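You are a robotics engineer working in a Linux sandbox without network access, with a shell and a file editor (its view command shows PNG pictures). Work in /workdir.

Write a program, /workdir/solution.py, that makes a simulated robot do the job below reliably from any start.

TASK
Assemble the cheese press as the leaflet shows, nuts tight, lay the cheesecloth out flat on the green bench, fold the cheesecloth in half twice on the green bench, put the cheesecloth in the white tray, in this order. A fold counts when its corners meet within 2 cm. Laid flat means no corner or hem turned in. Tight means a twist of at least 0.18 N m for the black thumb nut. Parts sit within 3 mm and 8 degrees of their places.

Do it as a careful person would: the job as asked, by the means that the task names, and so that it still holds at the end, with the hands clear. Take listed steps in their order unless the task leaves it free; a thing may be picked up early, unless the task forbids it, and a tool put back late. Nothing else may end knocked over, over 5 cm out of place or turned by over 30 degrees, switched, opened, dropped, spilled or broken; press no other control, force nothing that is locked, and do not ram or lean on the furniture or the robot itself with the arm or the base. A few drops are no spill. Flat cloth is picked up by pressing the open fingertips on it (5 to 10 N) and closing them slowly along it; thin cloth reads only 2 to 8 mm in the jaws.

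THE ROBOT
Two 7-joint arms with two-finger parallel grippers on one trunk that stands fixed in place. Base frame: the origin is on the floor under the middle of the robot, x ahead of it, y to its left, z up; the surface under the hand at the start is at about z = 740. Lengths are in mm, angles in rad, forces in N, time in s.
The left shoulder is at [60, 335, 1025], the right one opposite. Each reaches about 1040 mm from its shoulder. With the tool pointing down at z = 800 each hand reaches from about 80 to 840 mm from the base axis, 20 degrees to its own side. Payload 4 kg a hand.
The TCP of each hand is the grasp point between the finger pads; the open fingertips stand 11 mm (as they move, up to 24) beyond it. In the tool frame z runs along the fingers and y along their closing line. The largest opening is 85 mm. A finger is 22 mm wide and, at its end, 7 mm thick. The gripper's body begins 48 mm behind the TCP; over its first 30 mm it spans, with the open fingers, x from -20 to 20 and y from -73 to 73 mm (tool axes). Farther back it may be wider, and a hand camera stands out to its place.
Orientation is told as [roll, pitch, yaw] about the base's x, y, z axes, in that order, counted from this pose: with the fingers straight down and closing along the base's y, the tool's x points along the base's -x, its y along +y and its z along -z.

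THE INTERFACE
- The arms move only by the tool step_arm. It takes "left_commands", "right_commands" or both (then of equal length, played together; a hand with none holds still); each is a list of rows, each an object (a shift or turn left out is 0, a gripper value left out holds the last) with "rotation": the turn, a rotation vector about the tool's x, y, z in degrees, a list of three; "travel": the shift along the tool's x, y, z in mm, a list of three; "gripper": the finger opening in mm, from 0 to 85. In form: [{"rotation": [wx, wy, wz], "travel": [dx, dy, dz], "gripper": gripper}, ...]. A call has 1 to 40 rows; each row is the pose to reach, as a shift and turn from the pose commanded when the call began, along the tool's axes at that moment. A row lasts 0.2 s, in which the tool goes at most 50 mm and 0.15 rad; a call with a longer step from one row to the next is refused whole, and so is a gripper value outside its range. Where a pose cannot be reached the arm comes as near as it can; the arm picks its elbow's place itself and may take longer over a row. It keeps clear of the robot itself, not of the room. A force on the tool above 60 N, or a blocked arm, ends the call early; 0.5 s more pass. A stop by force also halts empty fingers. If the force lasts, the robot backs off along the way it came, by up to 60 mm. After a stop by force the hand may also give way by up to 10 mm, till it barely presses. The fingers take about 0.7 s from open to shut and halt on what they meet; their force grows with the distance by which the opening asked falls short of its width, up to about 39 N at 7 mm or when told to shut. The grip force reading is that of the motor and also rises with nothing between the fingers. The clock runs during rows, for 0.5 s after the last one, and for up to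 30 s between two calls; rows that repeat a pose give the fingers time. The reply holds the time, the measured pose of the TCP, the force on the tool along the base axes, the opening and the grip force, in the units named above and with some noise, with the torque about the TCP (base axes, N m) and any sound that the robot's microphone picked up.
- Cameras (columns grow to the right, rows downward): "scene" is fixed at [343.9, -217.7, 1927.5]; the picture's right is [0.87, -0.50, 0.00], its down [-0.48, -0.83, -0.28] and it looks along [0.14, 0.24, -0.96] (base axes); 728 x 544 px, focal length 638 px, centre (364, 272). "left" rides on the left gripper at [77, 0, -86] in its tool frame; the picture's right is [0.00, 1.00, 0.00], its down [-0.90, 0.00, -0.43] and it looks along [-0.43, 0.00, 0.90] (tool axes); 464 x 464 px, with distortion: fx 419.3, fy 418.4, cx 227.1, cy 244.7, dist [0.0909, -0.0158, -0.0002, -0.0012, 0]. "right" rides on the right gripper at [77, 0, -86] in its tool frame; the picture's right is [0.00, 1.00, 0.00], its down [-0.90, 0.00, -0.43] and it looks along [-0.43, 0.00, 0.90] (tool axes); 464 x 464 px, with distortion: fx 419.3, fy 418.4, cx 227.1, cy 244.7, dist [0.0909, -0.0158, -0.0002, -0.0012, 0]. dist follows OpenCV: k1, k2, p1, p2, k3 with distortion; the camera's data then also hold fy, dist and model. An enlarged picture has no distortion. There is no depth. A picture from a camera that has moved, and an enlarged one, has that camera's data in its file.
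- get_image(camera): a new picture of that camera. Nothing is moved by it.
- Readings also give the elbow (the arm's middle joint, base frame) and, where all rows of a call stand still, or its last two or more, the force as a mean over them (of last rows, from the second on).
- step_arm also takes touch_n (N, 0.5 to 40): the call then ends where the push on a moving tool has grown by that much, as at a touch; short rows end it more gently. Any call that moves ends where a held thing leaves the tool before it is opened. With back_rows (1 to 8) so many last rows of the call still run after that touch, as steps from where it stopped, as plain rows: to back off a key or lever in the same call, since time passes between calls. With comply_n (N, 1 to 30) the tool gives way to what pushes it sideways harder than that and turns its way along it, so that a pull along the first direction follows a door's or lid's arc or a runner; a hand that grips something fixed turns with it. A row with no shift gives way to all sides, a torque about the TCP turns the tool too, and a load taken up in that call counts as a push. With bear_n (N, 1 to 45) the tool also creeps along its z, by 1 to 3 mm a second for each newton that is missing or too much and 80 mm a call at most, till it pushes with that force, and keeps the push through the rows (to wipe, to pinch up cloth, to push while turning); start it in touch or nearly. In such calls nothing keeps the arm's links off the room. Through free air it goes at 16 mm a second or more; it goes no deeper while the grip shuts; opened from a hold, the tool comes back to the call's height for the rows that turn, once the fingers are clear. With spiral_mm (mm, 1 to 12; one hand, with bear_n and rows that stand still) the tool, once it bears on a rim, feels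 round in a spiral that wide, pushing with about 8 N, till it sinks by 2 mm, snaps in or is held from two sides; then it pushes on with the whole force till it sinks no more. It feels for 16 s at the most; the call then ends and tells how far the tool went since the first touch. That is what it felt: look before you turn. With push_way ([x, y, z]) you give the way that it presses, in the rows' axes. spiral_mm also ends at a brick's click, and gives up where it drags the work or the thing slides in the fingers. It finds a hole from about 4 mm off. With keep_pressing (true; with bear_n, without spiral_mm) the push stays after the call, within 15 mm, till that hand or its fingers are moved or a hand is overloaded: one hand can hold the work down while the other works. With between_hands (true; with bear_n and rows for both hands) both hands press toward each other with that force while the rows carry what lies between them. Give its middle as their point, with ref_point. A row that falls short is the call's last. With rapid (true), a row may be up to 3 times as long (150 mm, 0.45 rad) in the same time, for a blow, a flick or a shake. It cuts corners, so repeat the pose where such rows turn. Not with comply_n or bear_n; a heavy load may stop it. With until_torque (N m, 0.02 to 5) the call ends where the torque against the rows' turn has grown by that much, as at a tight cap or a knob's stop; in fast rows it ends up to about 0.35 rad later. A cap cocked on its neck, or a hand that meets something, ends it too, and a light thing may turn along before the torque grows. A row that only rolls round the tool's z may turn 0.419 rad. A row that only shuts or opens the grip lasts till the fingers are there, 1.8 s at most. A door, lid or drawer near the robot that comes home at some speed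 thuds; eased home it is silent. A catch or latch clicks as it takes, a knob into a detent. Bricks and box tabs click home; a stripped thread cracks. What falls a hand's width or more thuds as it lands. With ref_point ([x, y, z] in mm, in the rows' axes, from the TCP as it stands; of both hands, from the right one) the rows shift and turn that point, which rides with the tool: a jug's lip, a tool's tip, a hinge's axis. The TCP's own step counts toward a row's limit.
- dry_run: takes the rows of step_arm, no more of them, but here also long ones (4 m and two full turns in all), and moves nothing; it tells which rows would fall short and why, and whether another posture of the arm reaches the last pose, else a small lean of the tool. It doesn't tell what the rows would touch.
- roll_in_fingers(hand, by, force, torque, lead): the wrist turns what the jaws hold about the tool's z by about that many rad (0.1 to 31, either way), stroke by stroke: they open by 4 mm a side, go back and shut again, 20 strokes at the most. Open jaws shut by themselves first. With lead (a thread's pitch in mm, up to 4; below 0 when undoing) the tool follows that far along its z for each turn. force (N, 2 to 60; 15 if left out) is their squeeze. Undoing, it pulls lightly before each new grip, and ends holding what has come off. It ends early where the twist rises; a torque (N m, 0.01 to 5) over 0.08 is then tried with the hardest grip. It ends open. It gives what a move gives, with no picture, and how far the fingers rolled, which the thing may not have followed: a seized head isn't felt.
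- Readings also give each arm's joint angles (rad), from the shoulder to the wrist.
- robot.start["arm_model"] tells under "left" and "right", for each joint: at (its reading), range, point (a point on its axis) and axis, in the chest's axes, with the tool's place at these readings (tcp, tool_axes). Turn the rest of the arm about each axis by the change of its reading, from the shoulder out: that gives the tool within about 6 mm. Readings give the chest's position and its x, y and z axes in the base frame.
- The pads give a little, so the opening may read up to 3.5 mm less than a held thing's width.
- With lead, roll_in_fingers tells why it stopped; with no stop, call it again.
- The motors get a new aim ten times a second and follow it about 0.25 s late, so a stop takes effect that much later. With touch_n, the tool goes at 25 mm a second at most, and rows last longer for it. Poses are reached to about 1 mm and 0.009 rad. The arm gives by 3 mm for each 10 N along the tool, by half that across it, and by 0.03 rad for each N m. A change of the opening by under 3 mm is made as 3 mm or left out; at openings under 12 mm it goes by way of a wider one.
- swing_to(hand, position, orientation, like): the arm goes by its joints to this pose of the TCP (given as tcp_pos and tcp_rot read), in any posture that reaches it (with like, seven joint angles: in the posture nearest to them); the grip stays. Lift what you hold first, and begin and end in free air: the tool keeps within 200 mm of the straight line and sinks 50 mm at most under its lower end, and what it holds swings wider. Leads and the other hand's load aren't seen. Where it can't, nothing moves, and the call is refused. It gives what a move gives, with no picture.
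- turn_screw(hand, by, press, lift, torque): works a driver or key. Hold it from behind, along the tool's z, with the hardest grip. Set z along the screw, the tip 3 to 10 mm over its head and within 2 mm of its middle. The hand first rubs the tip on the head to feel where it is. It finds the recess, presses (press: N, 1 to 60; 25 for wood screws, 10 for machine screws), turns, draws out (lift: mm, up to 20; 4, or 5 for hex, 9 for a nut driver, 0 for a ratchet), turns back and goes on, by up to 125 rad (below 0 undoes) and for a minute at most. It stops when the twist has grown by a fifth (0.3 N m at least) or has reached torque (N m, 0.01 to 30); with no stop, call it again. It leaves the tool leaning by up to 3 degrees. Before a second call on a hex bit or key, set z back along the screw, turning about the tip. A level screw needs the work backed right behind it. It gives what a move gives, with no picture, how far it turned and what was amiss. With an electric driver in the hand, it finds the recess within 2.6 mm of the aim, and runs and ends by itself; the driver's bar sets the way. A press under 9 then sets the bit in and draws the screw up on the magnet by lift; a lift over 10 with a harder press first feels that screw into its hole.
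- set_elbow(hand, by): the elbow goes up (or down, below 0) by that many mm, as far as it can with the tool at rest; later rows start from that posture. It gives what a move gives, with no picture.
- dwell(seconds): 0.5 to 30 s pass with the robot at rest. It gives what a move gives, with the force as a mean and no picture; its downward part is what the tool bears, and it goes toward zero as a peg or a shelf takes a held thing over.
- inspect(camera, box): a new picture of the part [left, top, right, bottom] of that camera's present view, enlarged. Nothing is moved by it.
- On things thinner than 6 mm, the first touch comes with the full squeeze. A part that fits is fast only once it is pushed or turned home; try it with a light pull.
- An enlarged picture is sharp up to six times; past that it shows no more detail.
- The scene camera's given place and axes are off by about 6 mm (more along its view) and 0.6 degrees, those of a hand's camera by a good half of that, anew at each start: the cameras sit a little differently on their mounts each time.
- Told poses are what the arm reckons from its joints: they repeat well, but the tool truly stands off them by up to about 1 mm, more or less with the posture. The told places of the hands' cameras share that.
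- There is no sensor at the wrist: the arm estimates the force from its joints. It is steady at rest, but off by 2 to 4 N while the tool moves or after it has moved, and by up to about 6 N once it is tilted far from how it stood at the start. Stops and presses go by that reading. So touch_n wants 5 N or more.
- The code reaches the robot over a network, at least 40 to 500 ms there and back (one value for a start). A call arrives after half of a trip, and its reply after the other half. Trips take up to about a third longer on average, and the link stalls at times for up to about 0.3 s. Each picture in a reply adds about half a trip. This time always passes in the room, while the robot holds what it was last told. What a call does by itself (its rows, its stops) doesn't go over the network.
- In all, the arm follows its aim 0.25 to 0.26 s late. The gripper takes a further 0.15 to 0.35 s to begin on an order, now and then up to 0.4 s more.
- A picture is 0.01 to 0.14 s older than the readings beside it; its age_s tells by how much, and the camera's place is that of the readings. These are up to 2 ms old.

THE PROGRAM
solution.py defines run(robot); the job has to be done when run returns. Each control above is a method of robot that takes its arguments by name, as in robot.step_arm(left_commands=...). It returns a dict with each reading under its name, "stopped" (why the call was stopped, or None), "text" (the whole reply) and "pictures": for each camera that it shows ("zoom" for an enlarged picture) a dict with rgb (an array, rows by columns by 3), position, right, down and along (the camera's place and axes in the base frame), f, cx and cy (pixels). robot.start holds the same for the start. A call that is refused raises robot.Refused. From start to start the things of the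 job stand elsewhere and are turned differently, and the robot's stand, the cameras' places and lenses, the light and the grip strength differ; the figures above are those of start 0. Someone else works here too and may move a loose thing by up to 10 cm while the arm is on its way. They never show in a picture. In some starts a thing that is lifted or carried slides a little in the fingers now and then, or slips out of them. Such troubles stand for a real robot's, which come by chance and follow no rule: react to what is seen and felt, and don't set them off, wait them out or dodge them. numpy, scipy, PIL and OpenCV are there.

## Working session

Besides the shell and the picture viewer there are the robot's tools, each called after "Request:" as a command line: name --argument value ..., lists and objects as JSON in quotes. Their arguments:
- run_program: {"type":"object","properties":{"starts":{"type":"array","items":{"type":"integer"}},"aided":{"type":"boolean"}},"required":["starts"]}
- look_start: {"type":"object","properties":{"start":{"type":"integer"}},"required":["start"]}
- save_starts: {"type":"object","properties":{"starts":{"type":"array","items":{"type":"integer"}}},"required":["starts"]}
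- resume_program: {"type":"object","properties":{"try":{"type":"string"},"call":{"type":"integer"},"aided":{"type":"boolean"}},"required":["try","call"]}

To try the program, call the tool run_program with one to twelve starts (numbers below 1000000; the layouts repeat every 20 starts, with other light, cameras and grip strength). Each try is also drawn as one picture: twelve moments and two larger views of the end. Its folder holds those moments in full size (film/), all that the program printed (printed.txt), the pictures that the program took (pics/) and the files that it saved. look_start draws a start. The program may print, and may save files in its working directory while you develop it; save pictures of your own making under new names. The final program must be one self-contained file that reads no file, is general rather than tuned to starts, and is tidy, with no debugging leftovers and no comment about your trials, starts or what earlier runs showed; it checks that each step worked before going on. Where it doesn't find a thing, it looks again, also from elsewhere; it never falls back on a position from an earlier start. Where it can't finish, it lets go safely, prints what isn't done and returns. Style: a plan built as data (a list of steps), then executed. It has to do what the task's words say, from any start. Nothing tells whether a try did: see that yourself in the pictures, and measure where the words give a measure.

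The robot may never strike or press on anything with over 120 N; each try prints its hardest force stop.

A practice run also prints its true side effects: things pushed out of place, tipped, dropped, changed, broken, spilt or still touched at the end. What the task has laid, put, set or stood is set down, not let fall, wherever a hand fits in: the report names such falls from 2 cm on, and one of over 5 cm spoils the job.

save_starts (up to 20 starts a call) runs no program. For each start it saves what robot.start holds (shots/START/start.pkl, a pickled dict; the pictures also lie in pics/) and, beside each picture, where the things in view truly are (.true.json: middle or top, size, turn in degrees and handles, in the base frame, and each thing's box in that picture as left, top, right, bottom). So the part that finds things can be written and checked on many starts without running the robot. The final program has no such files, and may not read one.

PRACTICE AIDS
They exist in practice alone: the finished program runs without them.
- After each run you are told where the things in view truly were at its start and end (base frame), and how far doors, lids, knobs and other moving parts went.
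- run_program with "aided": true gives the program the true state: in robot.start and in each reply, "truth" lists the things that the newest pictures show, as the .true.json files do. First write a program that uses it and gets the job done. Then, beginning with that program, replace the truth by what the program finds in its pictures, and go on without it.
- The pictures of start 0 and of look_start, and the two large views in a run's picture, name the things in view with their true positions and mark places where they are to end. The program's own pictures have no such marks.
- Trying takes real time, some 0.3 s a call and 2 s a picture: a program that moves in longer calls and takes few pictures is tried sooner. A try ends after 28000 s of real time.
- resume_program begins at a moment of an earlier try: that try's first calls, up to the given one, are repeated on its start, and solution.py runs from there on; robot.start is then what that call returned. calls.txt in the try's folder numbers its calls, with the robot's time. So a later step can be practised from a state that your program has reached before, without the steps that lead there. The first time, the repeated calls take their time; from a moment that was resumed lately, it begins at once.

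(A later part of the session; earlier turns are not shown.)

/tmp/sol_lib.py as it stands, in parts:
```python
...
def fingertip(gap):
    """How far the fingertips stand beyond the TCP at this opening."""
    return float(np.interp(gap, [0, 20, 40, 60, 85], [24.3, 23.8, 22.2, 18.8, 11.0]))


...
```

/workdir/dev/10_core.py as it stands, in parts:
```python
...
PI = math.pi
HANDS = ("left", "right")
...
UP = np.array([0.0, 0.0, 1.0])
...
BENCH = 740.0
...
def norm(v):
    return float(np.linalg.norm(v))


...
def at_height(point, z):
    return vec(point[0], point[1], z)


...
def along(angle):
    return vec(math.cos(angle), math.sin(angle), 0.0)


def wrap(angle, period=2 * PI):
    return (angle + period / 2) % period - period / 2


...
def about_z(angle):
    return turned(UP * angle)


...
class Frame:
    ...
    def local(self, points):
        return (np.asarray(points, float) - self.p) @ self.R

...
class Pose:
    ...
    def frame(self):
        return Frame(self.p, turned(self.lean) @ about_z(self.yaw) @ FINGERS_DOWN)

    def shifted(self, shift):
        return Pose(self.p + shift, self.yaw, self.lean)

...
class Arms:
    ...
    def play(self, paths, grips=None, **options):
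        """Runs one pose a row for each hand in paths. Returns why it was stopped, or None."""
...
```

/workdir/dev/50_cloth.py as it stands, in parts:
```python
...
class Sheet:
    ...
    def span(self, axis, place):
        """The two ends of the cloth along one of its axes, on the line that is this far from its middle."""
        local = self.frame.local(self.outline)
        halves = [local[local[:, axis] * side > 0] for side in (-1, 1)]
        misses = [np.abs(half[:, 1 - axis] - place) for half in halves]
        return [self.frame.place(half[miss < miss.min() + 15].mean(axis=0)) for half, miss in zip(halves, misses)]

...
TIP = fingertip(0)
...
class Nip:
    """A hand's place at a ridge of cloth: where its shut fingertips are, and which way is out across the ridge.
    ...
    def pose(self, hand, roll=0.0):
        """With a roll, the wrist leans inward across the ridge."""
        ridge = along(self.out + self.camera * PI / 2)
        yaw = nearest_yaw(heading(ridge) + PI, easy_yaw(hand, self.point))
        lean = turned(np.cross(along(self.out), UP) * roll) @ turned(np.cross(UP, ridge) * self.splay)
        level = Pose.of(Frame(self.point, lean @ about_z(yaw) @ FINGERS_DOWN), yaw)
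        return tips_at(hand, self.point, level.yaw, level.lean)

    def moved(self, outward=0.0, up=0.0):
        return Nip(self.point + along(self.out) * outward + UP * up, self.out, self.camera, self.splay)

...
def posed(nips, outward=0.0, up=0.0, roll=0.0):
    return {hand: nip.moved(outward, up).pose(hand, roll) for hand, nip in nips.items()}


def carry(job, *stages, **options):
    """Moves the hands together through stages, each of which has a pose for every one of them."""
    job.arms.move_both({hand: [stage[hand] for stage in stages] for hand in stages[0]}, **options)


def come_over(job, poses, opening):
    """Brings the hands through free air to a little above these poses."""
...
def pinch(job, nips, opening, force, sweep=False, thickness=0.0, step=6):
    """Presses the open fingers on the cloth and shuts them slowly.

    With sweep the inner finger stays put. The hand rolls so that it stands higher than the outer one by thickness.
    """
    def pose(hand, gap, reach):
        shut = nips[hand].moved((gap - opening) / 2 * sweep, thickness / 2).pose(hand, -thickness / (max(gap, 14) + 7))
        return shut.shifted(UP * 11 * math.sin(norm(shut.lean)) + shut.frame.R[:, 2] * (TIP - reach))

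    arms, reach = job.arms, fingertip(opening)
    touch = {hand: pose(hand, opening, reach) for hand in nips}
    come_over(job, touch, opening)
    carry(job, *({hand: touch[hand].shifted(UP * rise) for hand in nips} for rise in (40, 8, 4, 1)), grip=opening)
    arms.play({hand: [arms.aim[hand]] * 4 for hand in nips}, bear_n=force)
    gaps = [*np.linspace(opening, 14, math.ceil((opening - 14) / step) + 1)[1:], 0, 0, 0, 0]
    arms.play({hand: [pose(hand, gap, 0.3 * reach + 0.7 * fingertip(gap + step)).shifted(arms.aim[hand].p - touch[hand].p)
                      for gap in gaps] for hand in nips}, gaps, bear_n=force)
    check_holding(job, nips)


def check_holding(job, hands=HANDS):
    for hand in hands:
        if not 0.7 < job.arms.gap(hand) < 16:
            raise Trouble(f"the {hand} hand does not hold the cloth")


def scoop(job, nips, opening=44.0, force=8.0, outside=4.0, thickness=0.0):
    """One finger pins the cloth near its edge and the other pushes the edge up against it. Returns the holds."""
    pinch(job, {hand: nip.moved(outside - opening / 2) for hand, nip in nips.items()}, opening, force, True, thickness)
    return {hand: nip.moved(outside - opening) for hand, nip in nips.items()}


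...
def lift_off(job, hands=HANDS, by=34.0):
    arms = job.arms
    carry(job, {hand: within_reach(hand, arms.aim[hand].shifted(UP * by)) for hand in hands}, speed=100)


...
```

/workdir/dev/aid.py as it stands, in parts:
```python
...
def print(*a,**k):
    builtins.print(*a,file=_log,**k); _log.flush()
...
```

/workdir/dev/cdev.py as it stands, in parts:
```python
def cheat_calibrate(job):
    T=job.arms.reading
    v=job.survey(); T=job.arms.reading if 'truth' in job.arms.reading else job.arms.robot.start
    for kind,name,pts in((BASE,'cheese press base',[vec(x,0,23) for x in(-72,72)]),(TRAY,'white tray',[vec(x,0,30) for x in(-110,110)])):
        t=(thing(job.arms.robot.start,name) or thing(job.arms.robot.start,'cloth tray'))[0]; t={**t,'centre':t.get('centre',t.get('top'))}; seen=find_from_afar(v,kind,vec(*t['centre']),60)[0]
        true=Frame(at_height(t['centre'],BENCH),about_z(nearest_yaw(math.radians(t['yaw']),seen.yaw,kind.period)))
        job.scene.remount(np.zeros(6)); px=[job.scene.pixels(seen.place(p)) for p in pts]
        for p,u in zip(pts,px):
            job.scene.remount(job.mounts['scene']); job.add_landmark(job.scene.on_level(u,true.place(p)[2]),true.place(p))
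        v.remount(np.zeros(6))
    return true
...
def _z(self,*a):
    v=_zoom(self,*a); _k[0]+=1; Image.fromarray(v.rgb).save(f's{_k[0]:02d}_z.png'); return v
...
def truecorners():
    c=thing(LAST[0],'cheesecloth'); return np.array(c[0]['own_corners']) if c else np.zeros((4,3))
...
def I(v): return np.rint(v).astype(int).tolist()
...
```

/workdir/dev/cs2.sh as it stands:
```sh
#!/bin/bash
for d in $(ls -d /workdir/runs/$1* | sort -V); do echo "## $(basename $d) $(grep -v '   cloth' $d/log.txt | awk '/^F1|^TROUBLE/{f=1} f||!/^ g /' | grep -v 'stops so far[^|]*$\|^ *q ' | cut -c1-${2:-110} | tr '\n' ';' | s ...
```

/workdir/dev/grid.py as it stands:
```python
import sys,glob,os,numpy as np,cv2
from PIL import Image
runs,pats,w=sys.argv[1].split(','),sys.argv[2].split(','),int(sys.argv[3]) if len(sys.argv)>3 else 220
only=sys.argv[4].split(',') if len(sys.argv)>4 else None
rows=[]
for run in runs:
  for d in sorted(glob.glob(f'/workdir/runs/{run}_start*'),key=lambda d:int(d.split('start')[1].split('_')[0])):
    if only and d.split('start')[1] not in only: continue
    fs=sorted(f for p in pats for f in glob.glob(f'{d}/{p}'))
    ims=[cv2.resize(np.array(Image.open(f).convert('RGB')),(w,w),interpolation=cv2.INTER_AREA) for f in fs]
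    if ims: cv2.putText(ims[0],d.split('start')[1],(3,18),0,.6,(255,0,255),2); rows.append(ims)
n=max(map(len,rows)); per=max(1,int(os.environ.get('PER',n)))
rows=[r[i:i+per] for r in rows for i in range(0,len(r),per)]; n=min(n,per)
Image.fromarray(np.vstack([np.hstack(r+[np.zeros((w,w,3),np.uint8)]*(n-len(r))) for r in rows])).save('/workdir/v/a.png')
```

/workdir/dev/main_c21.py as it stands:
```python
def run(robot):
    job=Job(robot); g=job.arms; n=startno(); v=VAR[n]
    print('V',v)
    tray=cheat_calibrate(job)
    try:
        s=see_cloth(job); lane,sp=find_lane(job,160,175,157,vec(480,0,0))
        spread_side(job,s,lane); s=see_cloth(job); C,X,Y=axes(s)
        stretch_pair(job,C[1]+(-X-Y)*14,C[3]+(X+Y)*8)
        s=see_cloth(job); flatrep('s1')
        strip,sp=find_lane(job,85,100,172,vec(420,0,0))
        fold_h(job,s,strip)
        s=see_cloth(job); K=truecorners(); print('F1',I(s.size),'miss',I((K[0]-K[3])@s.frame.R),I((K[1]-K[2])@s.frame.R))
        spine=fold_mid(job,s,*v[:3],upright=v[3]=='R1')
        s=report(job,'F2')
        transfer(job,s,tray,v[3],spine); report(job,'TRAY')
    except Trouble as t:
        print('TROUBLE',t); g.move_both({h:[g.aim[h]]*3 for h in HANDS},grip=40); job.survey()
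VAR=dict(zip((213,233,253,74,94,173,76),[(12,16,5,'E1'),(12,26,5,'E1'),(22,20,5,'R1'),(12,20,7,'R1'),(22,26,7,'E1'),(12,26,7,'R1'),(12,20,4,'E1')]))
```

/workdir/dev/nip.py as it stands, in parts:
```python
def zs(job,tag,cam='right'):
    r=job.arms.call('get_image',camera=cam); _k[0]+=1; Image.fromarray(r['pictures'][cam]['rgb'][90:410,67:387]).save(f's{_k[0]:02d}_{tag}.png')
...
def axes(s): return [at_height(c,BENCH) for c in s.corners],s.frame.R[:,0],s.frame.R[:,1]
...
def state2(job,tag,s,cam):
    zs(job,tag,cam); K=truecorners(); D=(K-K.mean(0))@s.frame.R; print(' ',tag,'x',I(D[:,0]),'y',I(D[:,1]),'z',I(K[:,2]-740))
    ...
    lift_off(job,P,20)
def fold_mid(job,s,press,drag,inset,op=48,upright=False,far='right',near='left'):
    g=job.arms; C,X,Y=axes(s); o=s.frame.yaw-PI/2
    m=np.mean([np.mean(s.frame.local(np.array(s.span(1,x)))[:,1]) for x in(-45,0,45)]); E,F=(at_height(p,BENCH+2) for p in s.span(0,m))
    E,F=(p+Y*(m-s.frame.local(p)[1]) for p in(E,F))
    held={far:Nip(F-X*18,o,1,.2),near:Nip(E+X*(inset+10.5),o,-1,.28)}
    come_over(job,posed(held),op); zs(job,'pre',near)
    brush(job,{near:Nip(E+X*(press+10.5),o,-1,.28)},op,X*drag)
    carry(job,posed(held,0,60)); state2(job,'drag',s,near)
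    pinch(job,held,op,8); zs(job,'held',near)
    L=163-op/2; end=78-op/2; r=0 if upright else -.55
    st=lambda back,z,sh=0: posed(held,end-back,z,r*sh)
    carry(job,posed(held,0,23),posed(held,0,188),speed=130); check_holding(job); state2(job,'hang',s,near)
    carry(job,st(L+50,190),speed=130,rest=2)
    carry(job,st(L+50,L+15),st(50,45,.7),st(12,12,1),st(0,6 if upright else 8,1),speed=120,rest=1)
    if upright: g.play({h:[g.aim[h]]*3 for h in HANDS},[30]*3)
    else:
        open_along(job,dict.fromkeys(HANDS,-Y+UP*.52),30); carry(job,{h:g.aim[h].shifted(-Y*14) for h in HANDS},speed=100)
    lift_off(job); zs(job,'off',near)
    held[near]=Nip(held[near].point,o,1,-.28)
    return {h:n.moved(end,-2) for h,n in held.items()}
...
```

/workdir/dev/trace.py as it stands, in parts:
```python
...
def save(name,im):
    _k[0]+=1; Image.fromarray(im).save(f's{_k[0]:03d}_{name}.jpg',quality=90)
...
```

```bash
cd /workdir; dev/cs2.sh 048 160; python3 dev/grid.py 048 's*pre.png,s*drag.png,s*held.png,s*hang.png,s*off.png' 240
```

```text
## 048_start74 V (12,20,7,'R1');s0 w 311 K2 [-315,148,0] K3 [-310,-138,0];s1 w 316 K2 [-320,141,0] K3 [-311,-170,0];F1 [154,316] miss [7,-4,-2] [-2,0,-1]; drag x [6,-4,-2,0] y [-158,155,156,-153] z [1,2,2,3]; #66 step_arm: stopped in row 3 (left hand): the held thing left the tool; g 29.5 31.1;TROUBLE the right hand does not hold the cloth; 
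## 048_start76 V (12,20,4,'E1');s0 w 309 K2 [-314,149,0] K3 [-310,-134,1];s1 w 315 K2 [-320,146,0] K3 [-313,-167,0];F1 [156,314] miss [1,0,-1] [2,-2,0]; drag x [2,0,-2,1] y [-157,156,157,-157] z [1,1,1,2]; #66 step_arm: stopped in row 5 (left hand): the held thing left the tool; g 19.5 19.5;TROUBLE the right hand does not hold the cloth; 
## 048_start94 V (22,26,7,'E1');s0 w 309 K2 [-316,144,0] K3 [-309,-135,0];s1 w 315 K2 [-317,139,0] K3 [-310,-172,1];F1 [157,316] miss [2,4,-2] [2,6,0]; drag x [0,2,0,-2] y [-154,159,153,-158] z [2,1,1,4]; g 7.0 1.9; g 1.9 2.9; hang x [1,-3,-3,6] y [-5,5,5,-5] z [44,38,48,44];F2 [156,150] SPREAD 9 x [-2,-1,0,3] y [-1,4,-1,-3] z [1,1,3,1]; g 8.0 3.5; g 2.9 3.2; h x [10,0,-12,2] y [-5,8,4,-7] z [41,59,85,38]; g 2.9 3.2;TRAY [123,128] SPREAD 99 x [-7,12,46,-51] y [6,-3,-10,7] z [6,4,5,5]; 
## 048_start173 V (12,26,7,'R1');s0 w 308 K2 [-314,147,0] K3 [-308,-130,0];s1 w 314 K2 [-319,143,0] K3 [-311,-168,0];F1 [156,315] miss [-1,1,-1] [1,3,0]; drag x [2,-2,-3,4] y [-155,157,154,-157] z [1,1,1,2]; g 7.2 1.6; g 1.6 2.4; hang x [-5,0,1,3] y [-8,8,8,-9] z [43,41,47,44];F2 [155,153] SPREAD 13 x [-1,-4,-1,5] y [1,4,-1,-5] z [1,3,4,1]; g 6.4 1.6; g 5.6 1.6; h x [-4,-2,-1,8] y [-6,6,6,-6] z [38,37,43,39]; g 2.9 1.6;TRAY [149,156] SPREAD 51 x [-5,3,25,-23] y [-7,-24,12,20] z [5,5,10,5]; 
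## 048_start213 V (12,16,5,'E1');s0 w 308 K2 [-313,155,1] K3 [-310,-133,0];s1 w 315 K2 [-321,147,0] K3 [-314,-164,0];F1 [157,317] miss [3,-2,-2] [0,3,-1]; drag x [6,-4,-4,2] y [-156,156,153,-153] z [1,1,2,3]; #66 step_arm: stopped in row 2 (left hand): the held thing left the tool; g 35.6 34.7;TROUBLE the right hand does not hold the cloth; 
## 048_start233 V (12,26,5,'E1');s0 w 308 K2 [-313,152,0] K3 [-310,-133,1];s1 w 314 K2 [-319,147,0] K3 [-314,-164,0];F1 [157,316] miss [2,1,-2] [1,7,0]; drag x [5,-4,-5,3] y [-155,159,151,-155] z [1,1,1,3]; #66 step_arm: stopped in row 6 (left hand): the held thing left the tool; g 12.8 11.5; g 14.8 12.8; hang x [4,-3,-4,2] y [-152,157,148,-153] z [1,1,2,3];F2 [159,291] SPREAD 309 x [2,0,-1,0] y [-152,157,148,-153] z [1,1,2,3]; g 3.2 10.4; g 3.2 10.1; h x [92,-40,-39,-14] y [-84,80,72,-68] z [92,1,1,174]; g 3.2 10.1;TRAY [169,113] SPREAD 224 x [59,-94,-94,129] y [-14,12,9,-7] z [7,1,2,6]; 
## 048_start253 V (22,20,5,'R1');s0 w 310 K2 [-313,152,0] K3 [-308,-128,0];s1 w 315 K2 [-320,148,0] K3 [-314,-165,0];F1 [152,322] miss [6,-12,-1] [-2,-9,1]; drag x [-1,0,6,-6] y [-162,151,160,-150] z [1,2,1,2]; g 6.5 0.0;TROUBLE the left hand does not hold the cloth; 
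```

View /workdir/v/a.png

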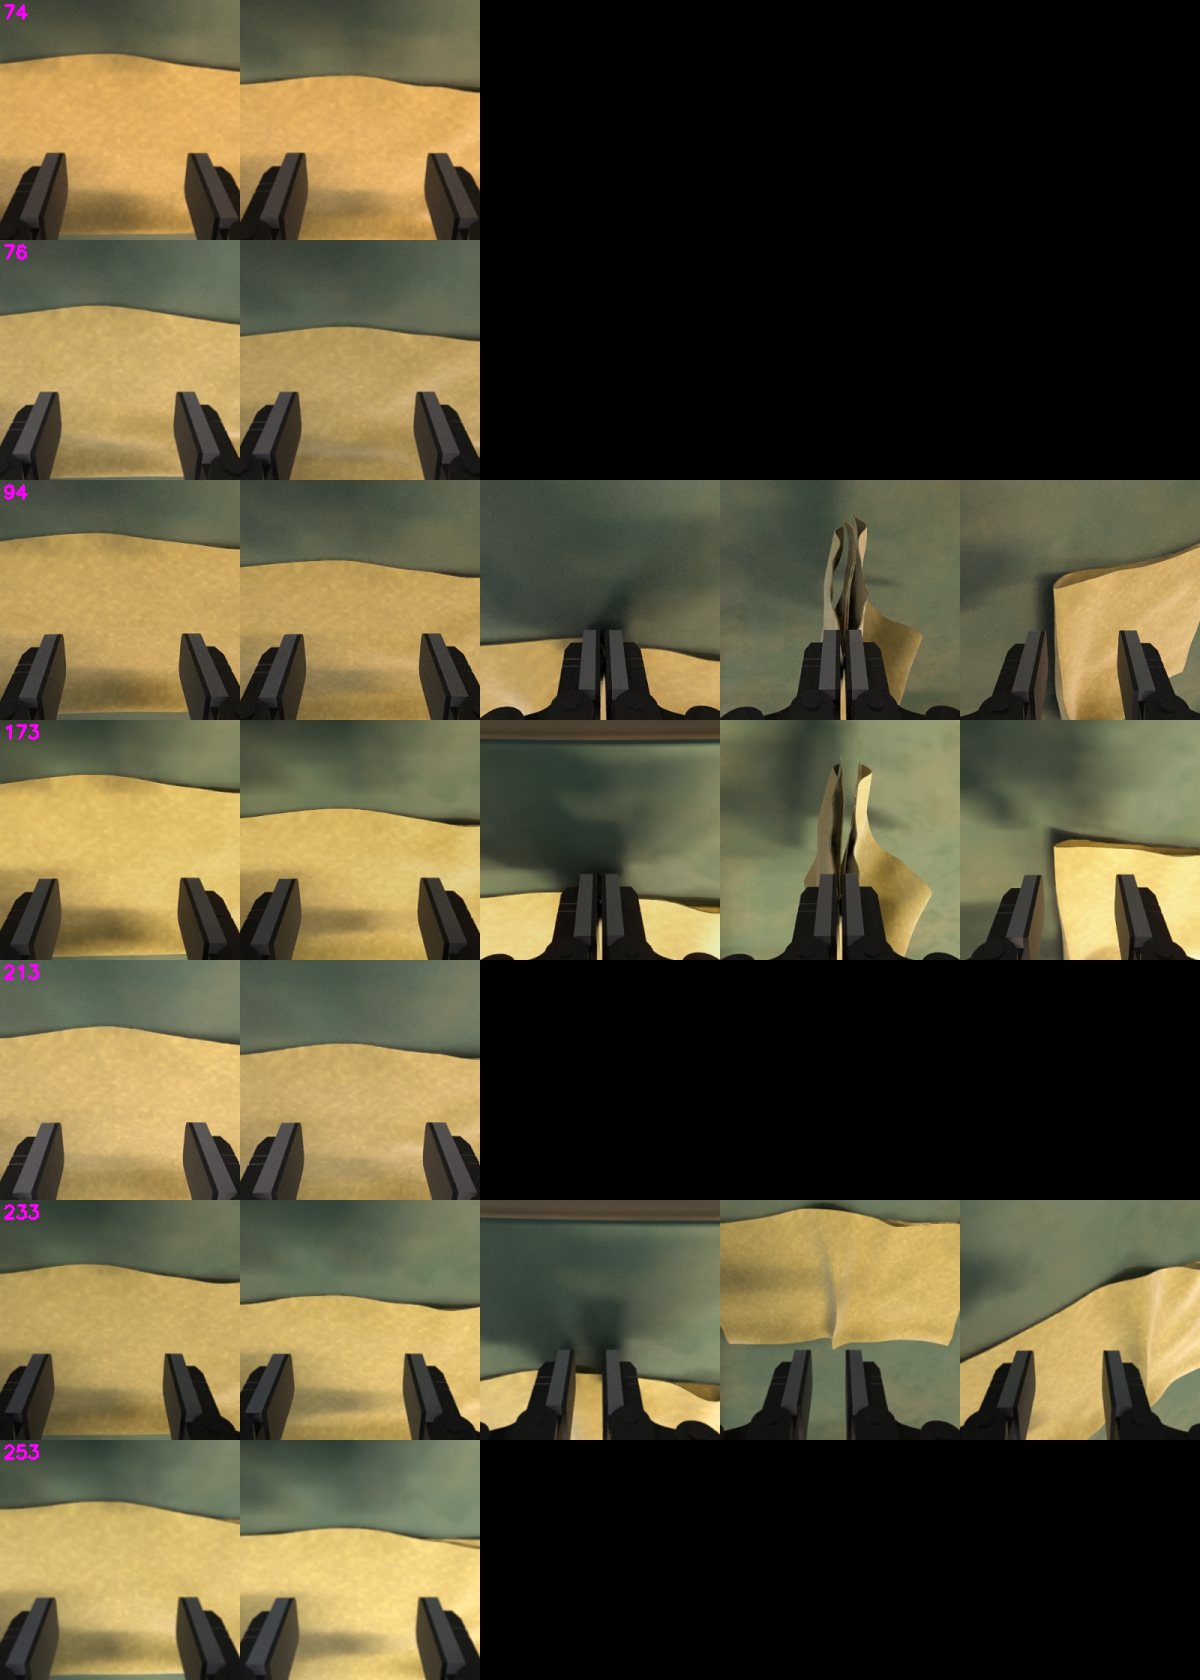

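```bash
cd /workdir; dev/cs2.sh 047 100 | sed 's/s0 w[^F]*F1/F1/' | cut -c1-420; python3 dev/grid.py 047,048 's*held.png,s*hang.png' 200 94,173,74,213,233,253; python3 - <<'E'
from PIL import Image
import glob
fs=[]
for st in(94,173):
    fs+= [glob.glob(f'/workdir/runs/048_start{st}/s*_{t}.png')[0] for t in('drag','held','hang','t','h')]+sorted(glob.glob(f'/workdir/runs/048_start{st}/s*_z.png'))[-2:]
im=Image.new('RGB',(7*280,560))
for i,f in enumerate(fs): im.paste(Image.open(f).resize((280,280)),(i%7*280,i//7*280))
im.save('/workdir/v/b.png')
E
```

```text
## 047_start74 V (26,20,48,'E2');F1 [156,316] miss [-2,-1,-2] [6,5,0]; g 4.0 2.9; held x [13,-8,-21,17] y [-136,143,126,-133] z [1,2,1,2]; g 2.9 1.6; hang x [5,6,-18,8] y [-3,1,5,-4] z [36,34,60,44]; off x [6,8,-19,5] y [4,8,-9,-4] z [1,6,1,1];F2 [164,155] SPREAD 31 x [5,6,-17,6] y [5,9,-11,-3] z [1,6,1,1]; g 7.9 5.9; g 2.0 3.2; h x [3,1,3,-7] y [-12,56,39,-83] z [19,66,62,7]; g 2.0 3.2;TRAY [165,168] SPREAD 166 x [-
## 047_start89 V (13,20,80,'E2');F1 [156,319] miss [4,-8,-2] [-19,-4,1]; g 8.4 87.8;TROUBLE the left hand does not hold the cloth; #60 step_arm: stopped in row 3 (left hand): the held thing left the tool; 
## 047_start94 V (7,20,48,'E1');F1 [156,315] miss [2,1,-3] [12,3,0]; g 7.7 1.9; held x [3,7,-9,-1] y [-153,152,142,-140] z [2,1,1,2]; g 1.9 1.6; hang x [66,40,-54,-52] y [-56,50,3,3] z [5,2,36,38]; off x [78,77,-78,-78] y [-40,58,-2,-16] z [1,5,14,19];F2 [165,158] SPREAD 172 x [77,78,-78,-78] y [-41,57,-1,-15] z [1,5,14,19]; g 2.9 3.5; g 2.9 1.9; h x [86,66,-82,-70] y [8,29,-22,-15] z [20,27,67,61]; g 2.9 1.9;TRAY [1
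## 047_start109 V (26,8,48,'P2');F1 [149,275] miss [7,-3,0] [37,7,1]; g 1.9 1.9; held x [74,-49,-79,54] y [-135,127,126,-119] z [1,2,1,1]; g 1.9 1.9; hang x [68,24,-99,7] y [-21,48,-1,-27] z [16,1,67,45]; off x [79,86,-141,-24] y [-9,42,-22,-12] z [2,5,1,12];F2 [200,147] SPREAD 237 x [70,96,-139,-27] y [-38,6,33,-2] z [2,5,1,12]; g 2.2 3.0; g 2.2 3.0; h x [16,18,-75,41] y [7,18,6,-31] z [155,163,1,64]; g 2.2 3.0; #86
## 047_start213 V (13,8,48,'R1');F1 [157,317] miss [2,0,-2] [1,3,-1]; g 7.8 1.9; held x [8,2,-8,-2] y [-152,154,134,-136] z [1,2,1,2]; g 1.6 3.1; hang x [22,38,-29,-30] y [-1,13,10,-23] z [1,1,52,52]; off x [34,33,-39,-27] y [32,34,-13,-54] z [1,1,1,12];F2 [155,171] SPREAD 107 x [29,28,-37,-20] y [37,39,-18,-57] z [1,1,1,12]; g 6.8 1.9; g 2.5 1.6; h x [29,33,-31,-31] y [18,23,-16,-26] z [1,1,41,47]; g 2.5 1.6;TRAY [1
## 047_start233 V (13,20,48,'E1');F1 [158,317] miss [1,-1,-2] [1,4,0]; g 8.5 4.9; held x [8,-3,-10,5] y [-151,155,136,-141] z [1,4,1,2]; g 1.6 2.3; hang x [57,-10,-35,-13] y [-20,24,19,-23] z [1,3,38,46]; off x [68,-3,-43,-22] y [23,27,6,-55] z [1,11,1,13];F2 [172,179] SPREAD 118 x [61,-9,-43,-9] y [37,26,-4,-59] z [1,11,1,13]; g 6.8 2.9; g 6.5 2.3; h x [45,14,-35,-24] y [-20,23,-1,-3] z [3,26,60,97]; g 2.9 2.3;TRAY 
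## 047_start253 V (13,35,48,'R1');F1 [156,315] miss [3,0,-2] [1,3,-1]; g 7.2 6.5; held x [17,-10,-14,7] y [-152,150,137,-135] z [1,1,1,1]; g 1.9 3.1; hang x [50,0,-36,-14] y [-24,26,15,-17] z [1,1,33,40]; off x [45,21,-50,-17] y [31,11,6,-48] z [1,1,1,11];F2 [173,175] SPREAD 101 x [45,21,-50,-16] y [32,11,5,-48] z [1,1,1,11]; g 4.3 9.6; g 4.1 9.1; h x [39,28,-29,-39] y [13,-1,-11,-1] z [8,18,45,70]; g 4.1 2.4;TRAY [1
```

View /workdir/v/b.png

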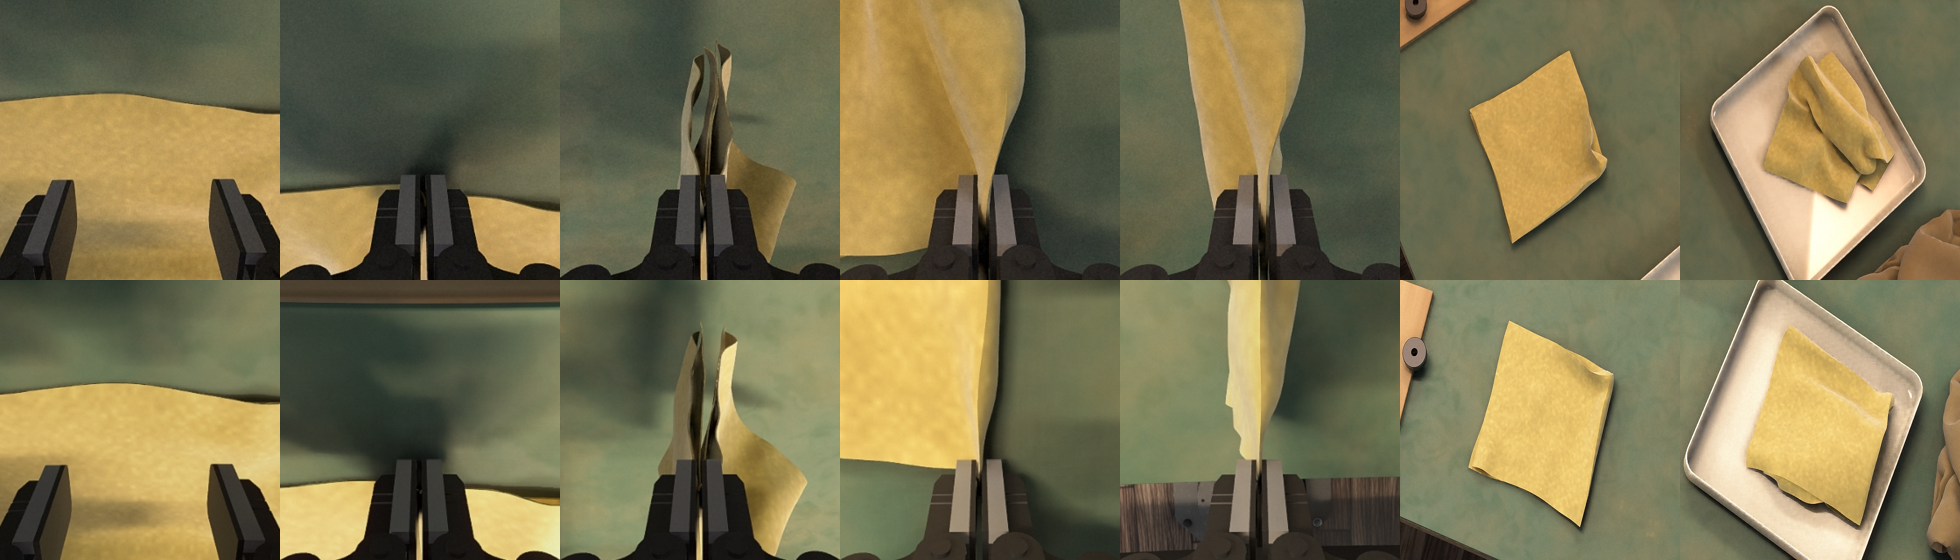

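```bash
cd /workdir; python3 - <<'E'
s=open('dev/50_cloth.py').read()
old=s[s.index("    gaps = [*np.linspace(opening, 14, math.ceil((opening - 14) / step)"):s.index("def check_holding")]
new='''    gaps = [*np.linspace(opening, 14, math.ceil((opening - 14) / step) + 1)[1:], 0, 0, 0, 0]
    for _ in range(4):
        paths = {hand: [pose(hand, gap, 0.3 * reach + 0.7 * fingertip(gap + step)).shifted(arms.aim[hand].p - touch[hand].p)
                        for gap in gaps] for hand in nips}
        if not arms.play(paths, gaps, bear_n=force):
            break
        left = max(arms.gap(hand) for hand in nips)
        touch = {hand: pose(hand, left, 0.3 * reach + 0.7 * fingertip(left)) for hand in nips}
        gaps = [gap for gap in gaps if gap < left - 3 or gap == 0]
    check_holding(job, nips)


'''
s=s.replace(old,new); open('dev/50_cloth.py','w').write(s)
s=open('dev/nip.py').read()
a=s.index('def fold_mid'); b=s.index('def cheat_calibrate')
s=s[:a]+'''def opened(nip,hand,op,up=0):
    p=nip.moved(0,up).pose(hand); return p.shifted(UP*11*math.sin(norm(p.lean))+p.frame.R[:,2]*(TIP-fingertip(op)))
def state3(job,tag,s,cam):
    zs(job,tag,cam); K=truecorners(); D=s.frame.local(K); print(' ',tag,'x',I(D[:,0]),'y',I(D[:,1]),'z',I(K[:,2]-740))
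def fold_mid(job,s,fin,lift,nop,mode,inset=12,op=48,far='right',near='left'):
    g=job.arms; C,X,Y=axes(s); o=s.frame.yaw-PI/2
    m=np.mean([np.mean(s.frame.local(np.array(s.span(1,x)))[:,1]) for x in(-45,0,45)]); E,F=(at_height(p,BENCH+2) for p in s.span(0,m))
    E,F=(p+Y*(m-s.frame.local(p)[1]) for p in(E,F))
    held={far:Nip(F-X*fin,o,1,.27),near:Nip(E+X*inset,o,-1,.28)}
    come_over(job,posed(held),op); carry(job,{near:opened(held[near],near,op,25)})
    pinch(job,{far:held[far]},op,8)
    carry(job,{far:held[far].moved(0,3+lift).pose(far)},speed=60); state3(job,'far',s,near)
    if mode=='press': pinch(job,{near:held[near]},nop,6)
    else:
        carry(job,{near:opened(held[near],near,nop,8)},grip=nop,rest=2); carry(job,{near:opened(held[near],near,nop,1)},speed=40)
        G=[*np.linspace(nop,14,5),0,0,0]
        while g.play({near:[opened(held[near],near,x,1) for x in G]},G): G=[x for x in G if x<g.gap(near)-3 or x==0]
    state3(job,'held',s,near)
    L=163-op/2; end=78-op/2
    st=lambda back,z: posed(held,end-back,z)
    carry(job,posed(held,0,30),posed(held,0,188),speed=130); check_holding(job); state2(job,'hang',s,near)
    carry(job,st(L+50,190),speed=130,rest=2)
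    carry(job,st(L+50,L+15),st(50,45),st(12,12),st(0,6),speed=120,rest=1)
    g.play({h:[g.aim[h]]*3 for h in HANDS},[30]*3)
    lift_off(job); zs(job,'off',near)
    held[near]=Nip(held[near].point+X*4,o,1,-.28); held[far]=Nip(F-X*20,o,1,.24)
    return {h:n.moved(end,-2) for h,n in held.items()}
def transfer(job,s,tray,spine,land=104):
    g=job.arms; C,X,Y=axes(s); o=s.frame.yaw-PI/2; ty=wrap(tray.yaw,PI/2); T=along(ty)
    held=scoop(job,spine,30,7,23,1.5)
    zs(job,'t','left')
    mid=np.mean([n.point for n in held.values()],0); turn=wrap(ty-o+PI)
    def st(m,turn,z): return {h:Nip(at_height(m,z)+about_z(turn)@(n.point-mid),o+turn,n.camera,n.splay).pose(h) for h,n in held.items()}
    carry(job,st(mid,0,775),speed=80)
    carry(job,st(mid-along(o)*60,0,935),speed=110); check_holding(job,held); state2(job,'h',s,'left')
    P=lambda x,z: st(tray.p+T*x,turn,744+z)
    carry(job,st(mid-along(o)*60,turn/2,940),P(-land,196),speed=130,rest=3); check_holding(job,held)
    carry(job,P(-land,150),P(-land+45,126),P(15,48),P(56,14),P(68,9),speed=100,rest=1); state2(job,'laid',s,'left')
    g.play({h:[g.aim[h]]*3 for h in HANDS},[30]*3); lift_off(job,held,70)
'''+s[b:]
open('dev/nip.py','w').write(s)
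m=open('dev/main_c21.py').read()
m=m.replace("spine=fold_mid(job,s,*v[:3],upright=v[3]=='R1')","spine=fold_mid(job,s,*v)").replace("transfer(job,s,tray,v[3],spine)","transfer(job,s,tray,spine)")
m=m[:m.index('VAR=')]+"VAR=dict(zip((213,233,253,74,94,173,76),[(38,0,36,'hover'),(38,0,36,'press'),(18,15,36,'press'),(45,10,36,'hover'),(45,10,30,'press'),(18,0,48,'press'),(38,22,36,'press')]))\n"
open('dev/main_c21.py','w').write(m)
E
dev/build.sh dev/aid.py dev/cdev.py dev/nip.py dev/main_c21.py && python3 dev/mock.py 213 253
```

```text
213 calls 99 TRAY [246, 208] SPREAD 342 x [128, 141, -151, -118] y [-91, 94, 107, -111] z [1, 1, 1, 1]
253 calls 98 TRAY [246, 208] SPREAD 342 x [128, 141, -151, -118] y [-91, 94, 107, -111] z [1, 1, 1, 1]Traceback (most recent call last):
  File "<stdin>", line 18, in <module>
ValueError: substring not found
```

Request:
run_program --starts '[213,233,253,74,94,173,76]' --aided true

```text
start 213: the program ran to its end; ended at 191 s after 71 calls; force stops 0; side effects: none; picture: runs/049_start213/film.png
truly, at the start (base frame, mm): cheese press base middle [640.0, 304.0, 810.0], turned -148.0 degrees; cheese hoop middle [421.0, 391.0, 775.0], turned 24.0 degrees; wooden follower middle [395.0, 248.0, 784.0], turned 89.0 degrees; press bar middle [312.0, 312.0, 766.0], turned -88.0 degrees; black thumb nut middle [290.0, 170.0, 757.0], turned 18.0 degrees; black thumb nut middle [415.0, 147.0, 757.0], turned 173.0 degrees; cheesecloth middle [509.0, -70.0, 751.0], its own corners [[639.0, -145.0, 741.0], [651.0, 20.0, 741.0], [358.0, 10.0, 741.0], [401.0, -207.0, 741.0]], 59% lying open; green bench top [663.0, -170.0, 740.0], turned -90.0 degrees; cloth tray top [595.0, -349.0, 744.0], turned -102.0 degrees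; white tray middle [595.0, -349.0, 755.0], turned -102.0 degrees; press parts board middle [383.0, 280.0, 748.0], turned -88.0 degrees
truly, at the end (base frame, mm): cheese press base middle [640.0, 304.0, 810.0], turned -148.0 degrees; cheese hoop middle [421.0, 391.0, 775.0], turned 24.0 degrees; wooden follower middle [395.0, 248.0, 784.0], turned 89.0 degrees; press bar middle [312.0, 312.0, 766.0], turned -88.0 degrees; black thumb nut middle [290.0, 170.0, 757.0], turned 18.0 degrees; black thumb nut middle [415.0, 147.0, 757.0], turned 173.0 degrees; cheesecloth middle [404.0, -50.0, 742.0], its own corners [[345.0, -213.0, 741.0], [327.0, 103.0, 741.0], [330.0, 99.0, 742.0], [346.0, -209.0, 743.0]], 49% lying open; green bench top [663.0, -170.0, 740.0], turned -90.0 degrees; cloth tray top [595.0, -349.0, 744.0], turned -102.0 degrees; brown shorts middle [661.0, -632.0, 772.0], its own corners (two of the hem, then the upper outer ends) [[618.0, -593.0, 741.0], [638.0, -699.0, 741.0], [666.0, -710.0, 763.0], [575.0, -600.0, 741.0]], the middle of its top edge [675.0, -712.0, 791.0], 21% lying open; white tray middle [595.0, -349.0, 755.0], turned -102.0 degrees; press parts board middle [383.0, 280.0, 748.0], turned -88.0 degrees

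start 233: the program ran to its end; ended at 177 s after 71 calls; force stops 0; side effects: none; picture: runs/049_start233/film.png
truly, at the start (base frame, mm): cheese press base middle [640.0, 304.0, 810.0], turned -148.0 degrees; cheese hoop middle [421.0, 391.0, 775.0], turned 24.0 degrees; wooden follower middle [395.0, 248.0, 784.0], turned 89.0 degrees; press bar middle [312.0, 312.0, 766.0], turned -88.0 degrees; black thumb nut middle [290.0, 170.0, 757.0], turned 18.0 degrees; black thumb nut middle [415.0, 147.0, 757.0], turned 173.0 degrees; cheesecloth middle [509.0, -70.0, 751.0], its own corners [[639.0, -145.0, 741.0], [651.0, 20.0, 741.0], [358.0, 10.0, 741.0], [401.0, -207.0, 741.0]], 59% lying open; green bench top [663.0, -170.0, 740.0], turned -90.0 degrees; cloth tray top [595.0, -349.0, 744.0], turned -102.0 degrees; press parts board middle [383.0, 280.0, 748.0], turned -88.0 degrees; white tray middle [595.0, -349.0, 755.0], turned -102.0 degrees; cheese press leaflet middle [915.0, -67.0, 873.0], turned -91.0 degrees
truly, at the end (base frame, mm): cheese press base middle [640.0, 304.0, 810.0], turned -148.0 degrees; cheese hoop middle [421.0, 391.0, 775.0], turned 24.0 degrees; wooden follower middle [395.0, 248.0, 784.0], turned 89.0 degrees; press bar middle [312.0, 312.0, 766.0], turned -88.0 degrees; black thumb nut middle [290.0, 170.0, 757.0], turned 18.0 degrees; black thumb nut middle [415.0, 147.0, 757.0], turned 173.0 degrees; cheesecloth middle [416.0, -45.0, 743.0], its own corners [[360.0, -206.0, 741.0], [342.0, 107.0, 741.0], [341.0, 100.0, 742.0], [361.0, -205.0, 742.0]], 47% lying open; green bench top [663.0, -170.0, 740.0], turned -90.0 degrees; cloth tray top [595.0, -349.0, 744.0], turned -102.0 degrees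; brown shorts middle [661.0, -632.0, 772.0], its own corners (two of the hem, then the upper outer ends) [[618.0, -593.0, 741.0], [638.0, -699.0, 741.0], [666.0, -710.0, 763.0], [575.0, -600.0, 741.0]], the middle of its top edge [675.0, -712.0, 791.0], 21% lying open; white tray middle [595.0, -349.0, 755.0], turned -102.0 degrees; press parts board middle [383.0, 280.0, 748.0], turned -88.0 degrees

start 253: the program ran to its end; ended at 270 s after 98 calls; force stops 0; side effects: none; picture: runs/049_start253/film.png
truly, at the start (base frame, mm): cheese press base middle [640.0, 304.0, 810.0], turned -149.0 degrees; cheese hoop middle [421.0, 391.0, 775.0], turned 24.0 degrees; wooden follower middle [395.0, 248.0, 784.0], turned 89.0 degrees; press bar middle [312.0, 312.0, 766.0], turned -88.0 degrees; black thumb nut middle [290.0, 170.0, 757.0], turned 18.0 degrees; black thumb nut middle [415.0, 147.0, 757.0], turned 173.0 degrees; cheesecloth middle [509.0, -70.0, 751.0], its own corners [[639.0, -145.0, 741.0], [651.0, 20.0, 741.0], [358.0, 10.0, 741.0], [401.0, -207.0, 741.0]], 59% lying open; green bench top [663.0, -170.0, 740.0], turned -90.0 degrees; cloth tray top [595.0, -350.0, 744.0], turned -102.0 degrees; press parts board middle [383.0, 280.0, 748.0], turned -88.0 degrees; white tray middle [595.0, -350.0, 755.0], turned -102.0 degrees
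truly, at the end (base frame, mm): cheese press base middle [640.0, 304.0, 810.0], turned -149.0 degrees; cheese hoop middle [421.0, 391.0, 775.0], turned 24.0 degrees; wooden follower middle [395.0, 248.0, 784.0], turned 89.0 degrees; press bar middle [312.0, 312.0, 766.0], turned -88.0 degrees; black thumb nut middle [290.0, 170.0, 757.0], turned 18.0 degrees; black thumb nut middle [415.0, 147.0, 757.0], turned 173.0 degrees; cheesecloth middle [617.0, -394.0, 753.0], its own corners [[524.0, -376.0, 753.0], [597.0, -362.0, 745.0], [593.0, -293.0, 755.0], [566.0, -305.0, 745.0]], 26% lying open; green bench top [663.0, -170.0, 740.0], turned -90.0 degrees; cloth tray top [604.0, -352.0, 744.0], turned -102.0 degrees; brown shorts middle [661.0, -632.0, 772.0], its own corners (two of the hem, then the upper outer ends) [[618.0, -593.0, 741.0], [638.0, -700.0, 741.0], [666.0, -711.0, 763.0], [575.0, -600.0, 741.0]], the middle of its top edge [674.0, -712.0, 791.0], 21% lying open; white tray middle [604.0, -352.0, 755.0], turned -102.0 degrees; press parts board middle [383.0, 280.0, 748.0], turned -88.0 degrees

start 74: the program ran to its end; ended at 252 s after 100 calls; force stops 0; side effects: none; picture: runs/049_start74/film.png
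truly, at the start (base frame, mm): cheese press base middle [592.0, 342.0, 810.0], turned -40.0 degrees; cheese hoop middle [401.0, 391.0, 775.0], turned 178.0 degrees; wooden follower middle [389.0, 296.0, 784.0], turned -90.0 degrees; press bar middle [279.0, 356.0, 766.0], turned -90.0 degrees; black thumb nut middle [256.0, 187.0, 757.0], turned -122.0 degrees; black thumb nut middle [349.0, 216.0, 757.0], turned -90.0 degrees; cheesecloth middle [412.0, 29.0, 749.0], its own corners [[541.0, -58.0, 741.0], [555.0, 101.0, 741.0], [262.0, 113.0, 741.0], [296.0, -108.0, 741.0]], 57% lying open; green bench top [613.0, -120.0, 740.0], turned -90.0 degrees; cloth tray top [527.0, -323.0, 744.0], turned -87.0 degrees; press parts board middle [349.0, 321.0, 748.0], turned -90.0 degrees; white tray middle [527.0, -323.0, 755.0], turned -87.0 degrees
truly, at the end (base frame, mm): cheese press base middle [592.0, 342.0, 810.0], turned -40.0 degrees; cheese hoop middle [401.0, 391.0, 775.0], turned 178.0 degrees; wooden follower middle [389.0, 296.0, 784.0], turned -90.0 degrees; press bar middle [279.0, 356.0, 766.0], turned -90.0 degrees; black thumb nut middle [256.0, 187.0, 757.0], turned -122.0 degrees; black thumb nut middle [349.0, 216.0, 757.0], turned -90.0 degrees; cheesecloth middle [548.0, -358.0, 753.0], its own corners [[431.0, -329.0, 757.0], [456.0, -346.0, 745.0], [550.0, -258.0, 747.0], [486.0, -289.0, 745.0]], 29% lying open; green bench top [613.0, -120.0, 740.0], turned -90.0 degrees; cloth tray top [534.0, -321.0, 744.0], turned -88.0 degrees; brown shorts middle [611.0, -582.0, 772.0], its own corners (two of the hem, then the upper outer ends) [[568.0, -543.0, 741.0], [588.0, -649.0, 741.0], [616.0, -661.0, 763.0], [525.0, -550.0, 741.0]], the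 middle of its top edge [625.0, -662.0, 791.0], 21% lying open; press parts board middle [349.0, 321.0, 748.0], turned -90.0 degrees; white tray middle [534.0, -321.0, 755.0], turned -88.0 degrees

start 94: the program ran to its end; ended at 186 s after 71 calls; force stops 0; side effects: none; picture: runs/049_start94/film.png
truly, at the start (base frame, mm): cheese press base middle [592.0, 342.0, 810.0], turned -40.0 degrees; cheese hoop middle [401.0, 391.0, 775.0], turned 178.0 degrees; wooden follower middle [389.0, 296.0, 784.0], turned -90.0 degrees; press bar middle [279.0, 356.0, 766.0], turned -90.0 degrees; black thumb nut middle [256.0, 187.0, 757.0], turned -123.0 degrees; black thumb nut middle [349.0, 216.0, 757.0], turned -90.0 degrees; cheesecloth middle [412.0, 28.0, 749.0], its own corners [[541.0, -58.0, 741.0], [555.0, 101.0, 741.0], [262.0, 113.0, 741.0], [296.0, -108.0, 741.0]], 57% lying open; green bench top [613.0, -120.0, 740.0], turned -90.0 degrees; cloth tray top [527.0, -323.0, 744.0], turned -87.0 degrees; press parts board middle [349.0, 321.0, 748.0], turned -90.0 degrees; white tray middle [527.0, -323.0, 755.0], turned -87.0 degrees
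truly, at the end (base frame, mm): cheese press base middle [592.0, 342.0, 810.0], turned -40.0 degrees; cheese hoop middle [401.0, 391.0, 775.0], turned 178.0 degrees; wooden follower middle [389.0, 296.0, 784.0], turned -90.0 degrees; press bar middle [279.0, 356.0, 766.0], turned -90.0 degrees; black thumb nut middle [256.0, 187.0, 757.0], turned -123.0 degrees; black thumb nut middle [349.0, 216.0, 757.0], turned -90.0 degrees; cheesecloth middle [440.0, -10.0, 743.0], its own corners [[386.0, -175.0, 743.0], [361.0, 137.0, 742.0], [375.0, 141.0, 741.0], [384.0, -161.0, 743.0]], 48% lying open; green bench top [613.0, -120.0, 740.0], turned -90.0 degrees; cloth tray top [527.0, -323.0, 744.0], turned -87.0 degrees; brown shorts middle [611.0, -582.0, 772.0], its own corners (two of the hem, then the upper outer ends) [[568.0, -543.0, 741.0], [588.0, -650.0, 741.0], [616.0, -661.0, 763.0], [525.0, -550.0, 741.0]], the middle of its top edge [624.0, -662.0, 791.0], 21% lying open; press parts board middle [349.0, 321.0, 748.0], turned -90.0 degrees; white tray middle [527.0, -323.0, 755.0], turned -87.0 degrees

start 173: the program ran to its end; ended at 195 s after 72 calls; force stops 0; side effects: none; picture: runs/049_start173/film.png
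truly, at the start (base frame, mm): cheese press base middle [640.0, 304.0, 810.0], turned -148.0 degrees; cheese hoop middle [421.0, 391.0, 775.0], turned 24.0 degrees; wooden follower middle [395.0, 248.0, 784.0], turned 89.0 degrees; press bar middle [312.0, 312.0, 766.0], turned -88.0 degrees; black thumb nut middle [290.0, 170.0, 757.0], turned 18.0 degrees; black thumb nut middle [415.0, 147.0, 757.0], turned 173.0 degrees; cheesecloth middle [509.0, -70.0, 751.0], its own corners [[639.0, -145.0, 741.0], [651.0, 20.0, 741.0], [358.0, 10.0, 741.0], [401.0, -207.0, 741.0]], 59% lying open; green bench top [663.0, -170.0, 740.0], turned -90.0 degrees; cloth tray top [595.0, -349.0, 744.0], turned -102.0 degrees; press parts board middle [383.0, 280.0, 748.0], turned -88.0 degrees; white tray middle [595.0, -349.0, 755.0], turned -102.0 degrees
truly, at the end (base frame, mm): cheese press base middle [640.0, 304.0, 810.0], turned -148.0 degrees; cheese hoop middle [421.0, 391.0, 775.0], turned 24.0 degrees; wooden follower middle [395.0, 248.0, 784.0], turned 89.0 degrees; press bar middle [312.0, 312.0, 766.0], turned -88.0 degrees; black thumb nut middle [290.0, 170.0, 757.0], turned 18.0 degrees; black thumb nut middle [415.0, 147.0, 757.0], turned 173.0 degrees; cheesecloth middle [417.0, -52.0, 743.0], its own corners [[351.0, -216.0, 741.0], [345.0, 99.0, 742.0], [361.0, 106.0, 741.0], [346.0, -202.0, 742.0]], 49% lying open; green bench top [663.0, -170.0, 740.0], turned -90.0 degrees; cloth tray top [595.0, -349.0, 744.0], turned -102.0 degrees; brown shorts middle [661.0, -632.0, 772.0], its own corners (two of the hem, then the upper outer ends) [[618.0, -593.0, 741.0], [638.0, -699.0, 741.0], [666.0, -710.0, 763.0], [575.0, -600.0, 741.0]], the middle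 of its top edge [675.0, -712.0, 791.0], 21% lying open; white tray middle [595.0, -349.0, 755.0], turned -102.0 degrees; press parts board middle [383.0, 280.0, 748.0], turned -88.0 degrees

start 76: the program ran to its end; ended at 193 s after 74 calls; force stops 0; side effects: none; picture: runs/049_start76/film.png
truly, at the start (base frame, mm): cheese press base middle [620.0, 285.0, 810.0], turned -95.0 degrees; cheese hoop middle [362.0, 386.0, 775.0], turned -10.0 degrees; wooden follower middle [378.0, 273.0, 784.0], turned -89.0 degrees; press bar middle [267.0, 331.0, 766.0], turned -89.0 degrees; black thumb nut middle [274.0, 191.0, 757.0], turned -89.0 degrees; black thumb nut middle [386.0, 178.0, 757.0], turned 67.0 degrees; cheesecloth middle [482.0, 20.0, 748.0], its own corners [[615.0, -100.0, 741.0], [625.0, 99.0, 741.0], [332.0, 100.0, 741.0], [369.0, -115.0, 741.0]], 59% lying open; green bench top [613.0, -120.0, 740.0], turned -90.0 degrees; cloth tray top [455.0, -320.0, 744.0], turned -83.0 degrees; press parts board middle [338.0, 298.0, 748.0], turned -89.0 degrees; white tray middle [455.0, -320.0, 755.0], turned -83.0 degrees
truly, at the end (base frame, mm): cheese press base middle [620.0, 285.0, 810.0], turned -95.0 degrees; cheese hoop middle [362.0, 386.0, 775.0], turned -10.0 degrees; wooden follower middle [378.0, 274.0, 784.0], turned -89.0 degrees; press bar middle [267.0, 332.0, 766.0], turned -89.0 degrees; black thumb nut middle [275.0, 192.0, 757.0], turned -89.0 degrees; black thumb nut middle [386.0, 179.0, 757.0], turned 67.0 degrees; cheesecloth middle [435.0, -17.0, 743.0], its own corners [[379.0, -180.0, 741.0], [353.0, 132.0, 741.0], [354.0, 129.0, 742.0], [375.0, -176.0, 742.0]], 48% lying open; green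 bench top [613.0, -120.0, 740.0], turned -90.0 degrees; cloth tray top [455.0, -320.0, 744.0], turned -83.0 degrees; brown shorts middle [611.0, -582.0, 772.0], its own corners (two of the hem, then the upper outer ends) [[568.0, -543.0, 741.0], [588.0, -650.0, 741.0], [616.0, -661.0, 763.0], [525.0, -550.0, 741.0]], the middle of its top edge [624.0, -662.0, 791.0], 21% lying open; white tray middle [455.0, -320.0, 755.0], turned -83.0 degrees; press parts board middle [338.0, 298.0, 748.0], turned -89.0 degrees
```

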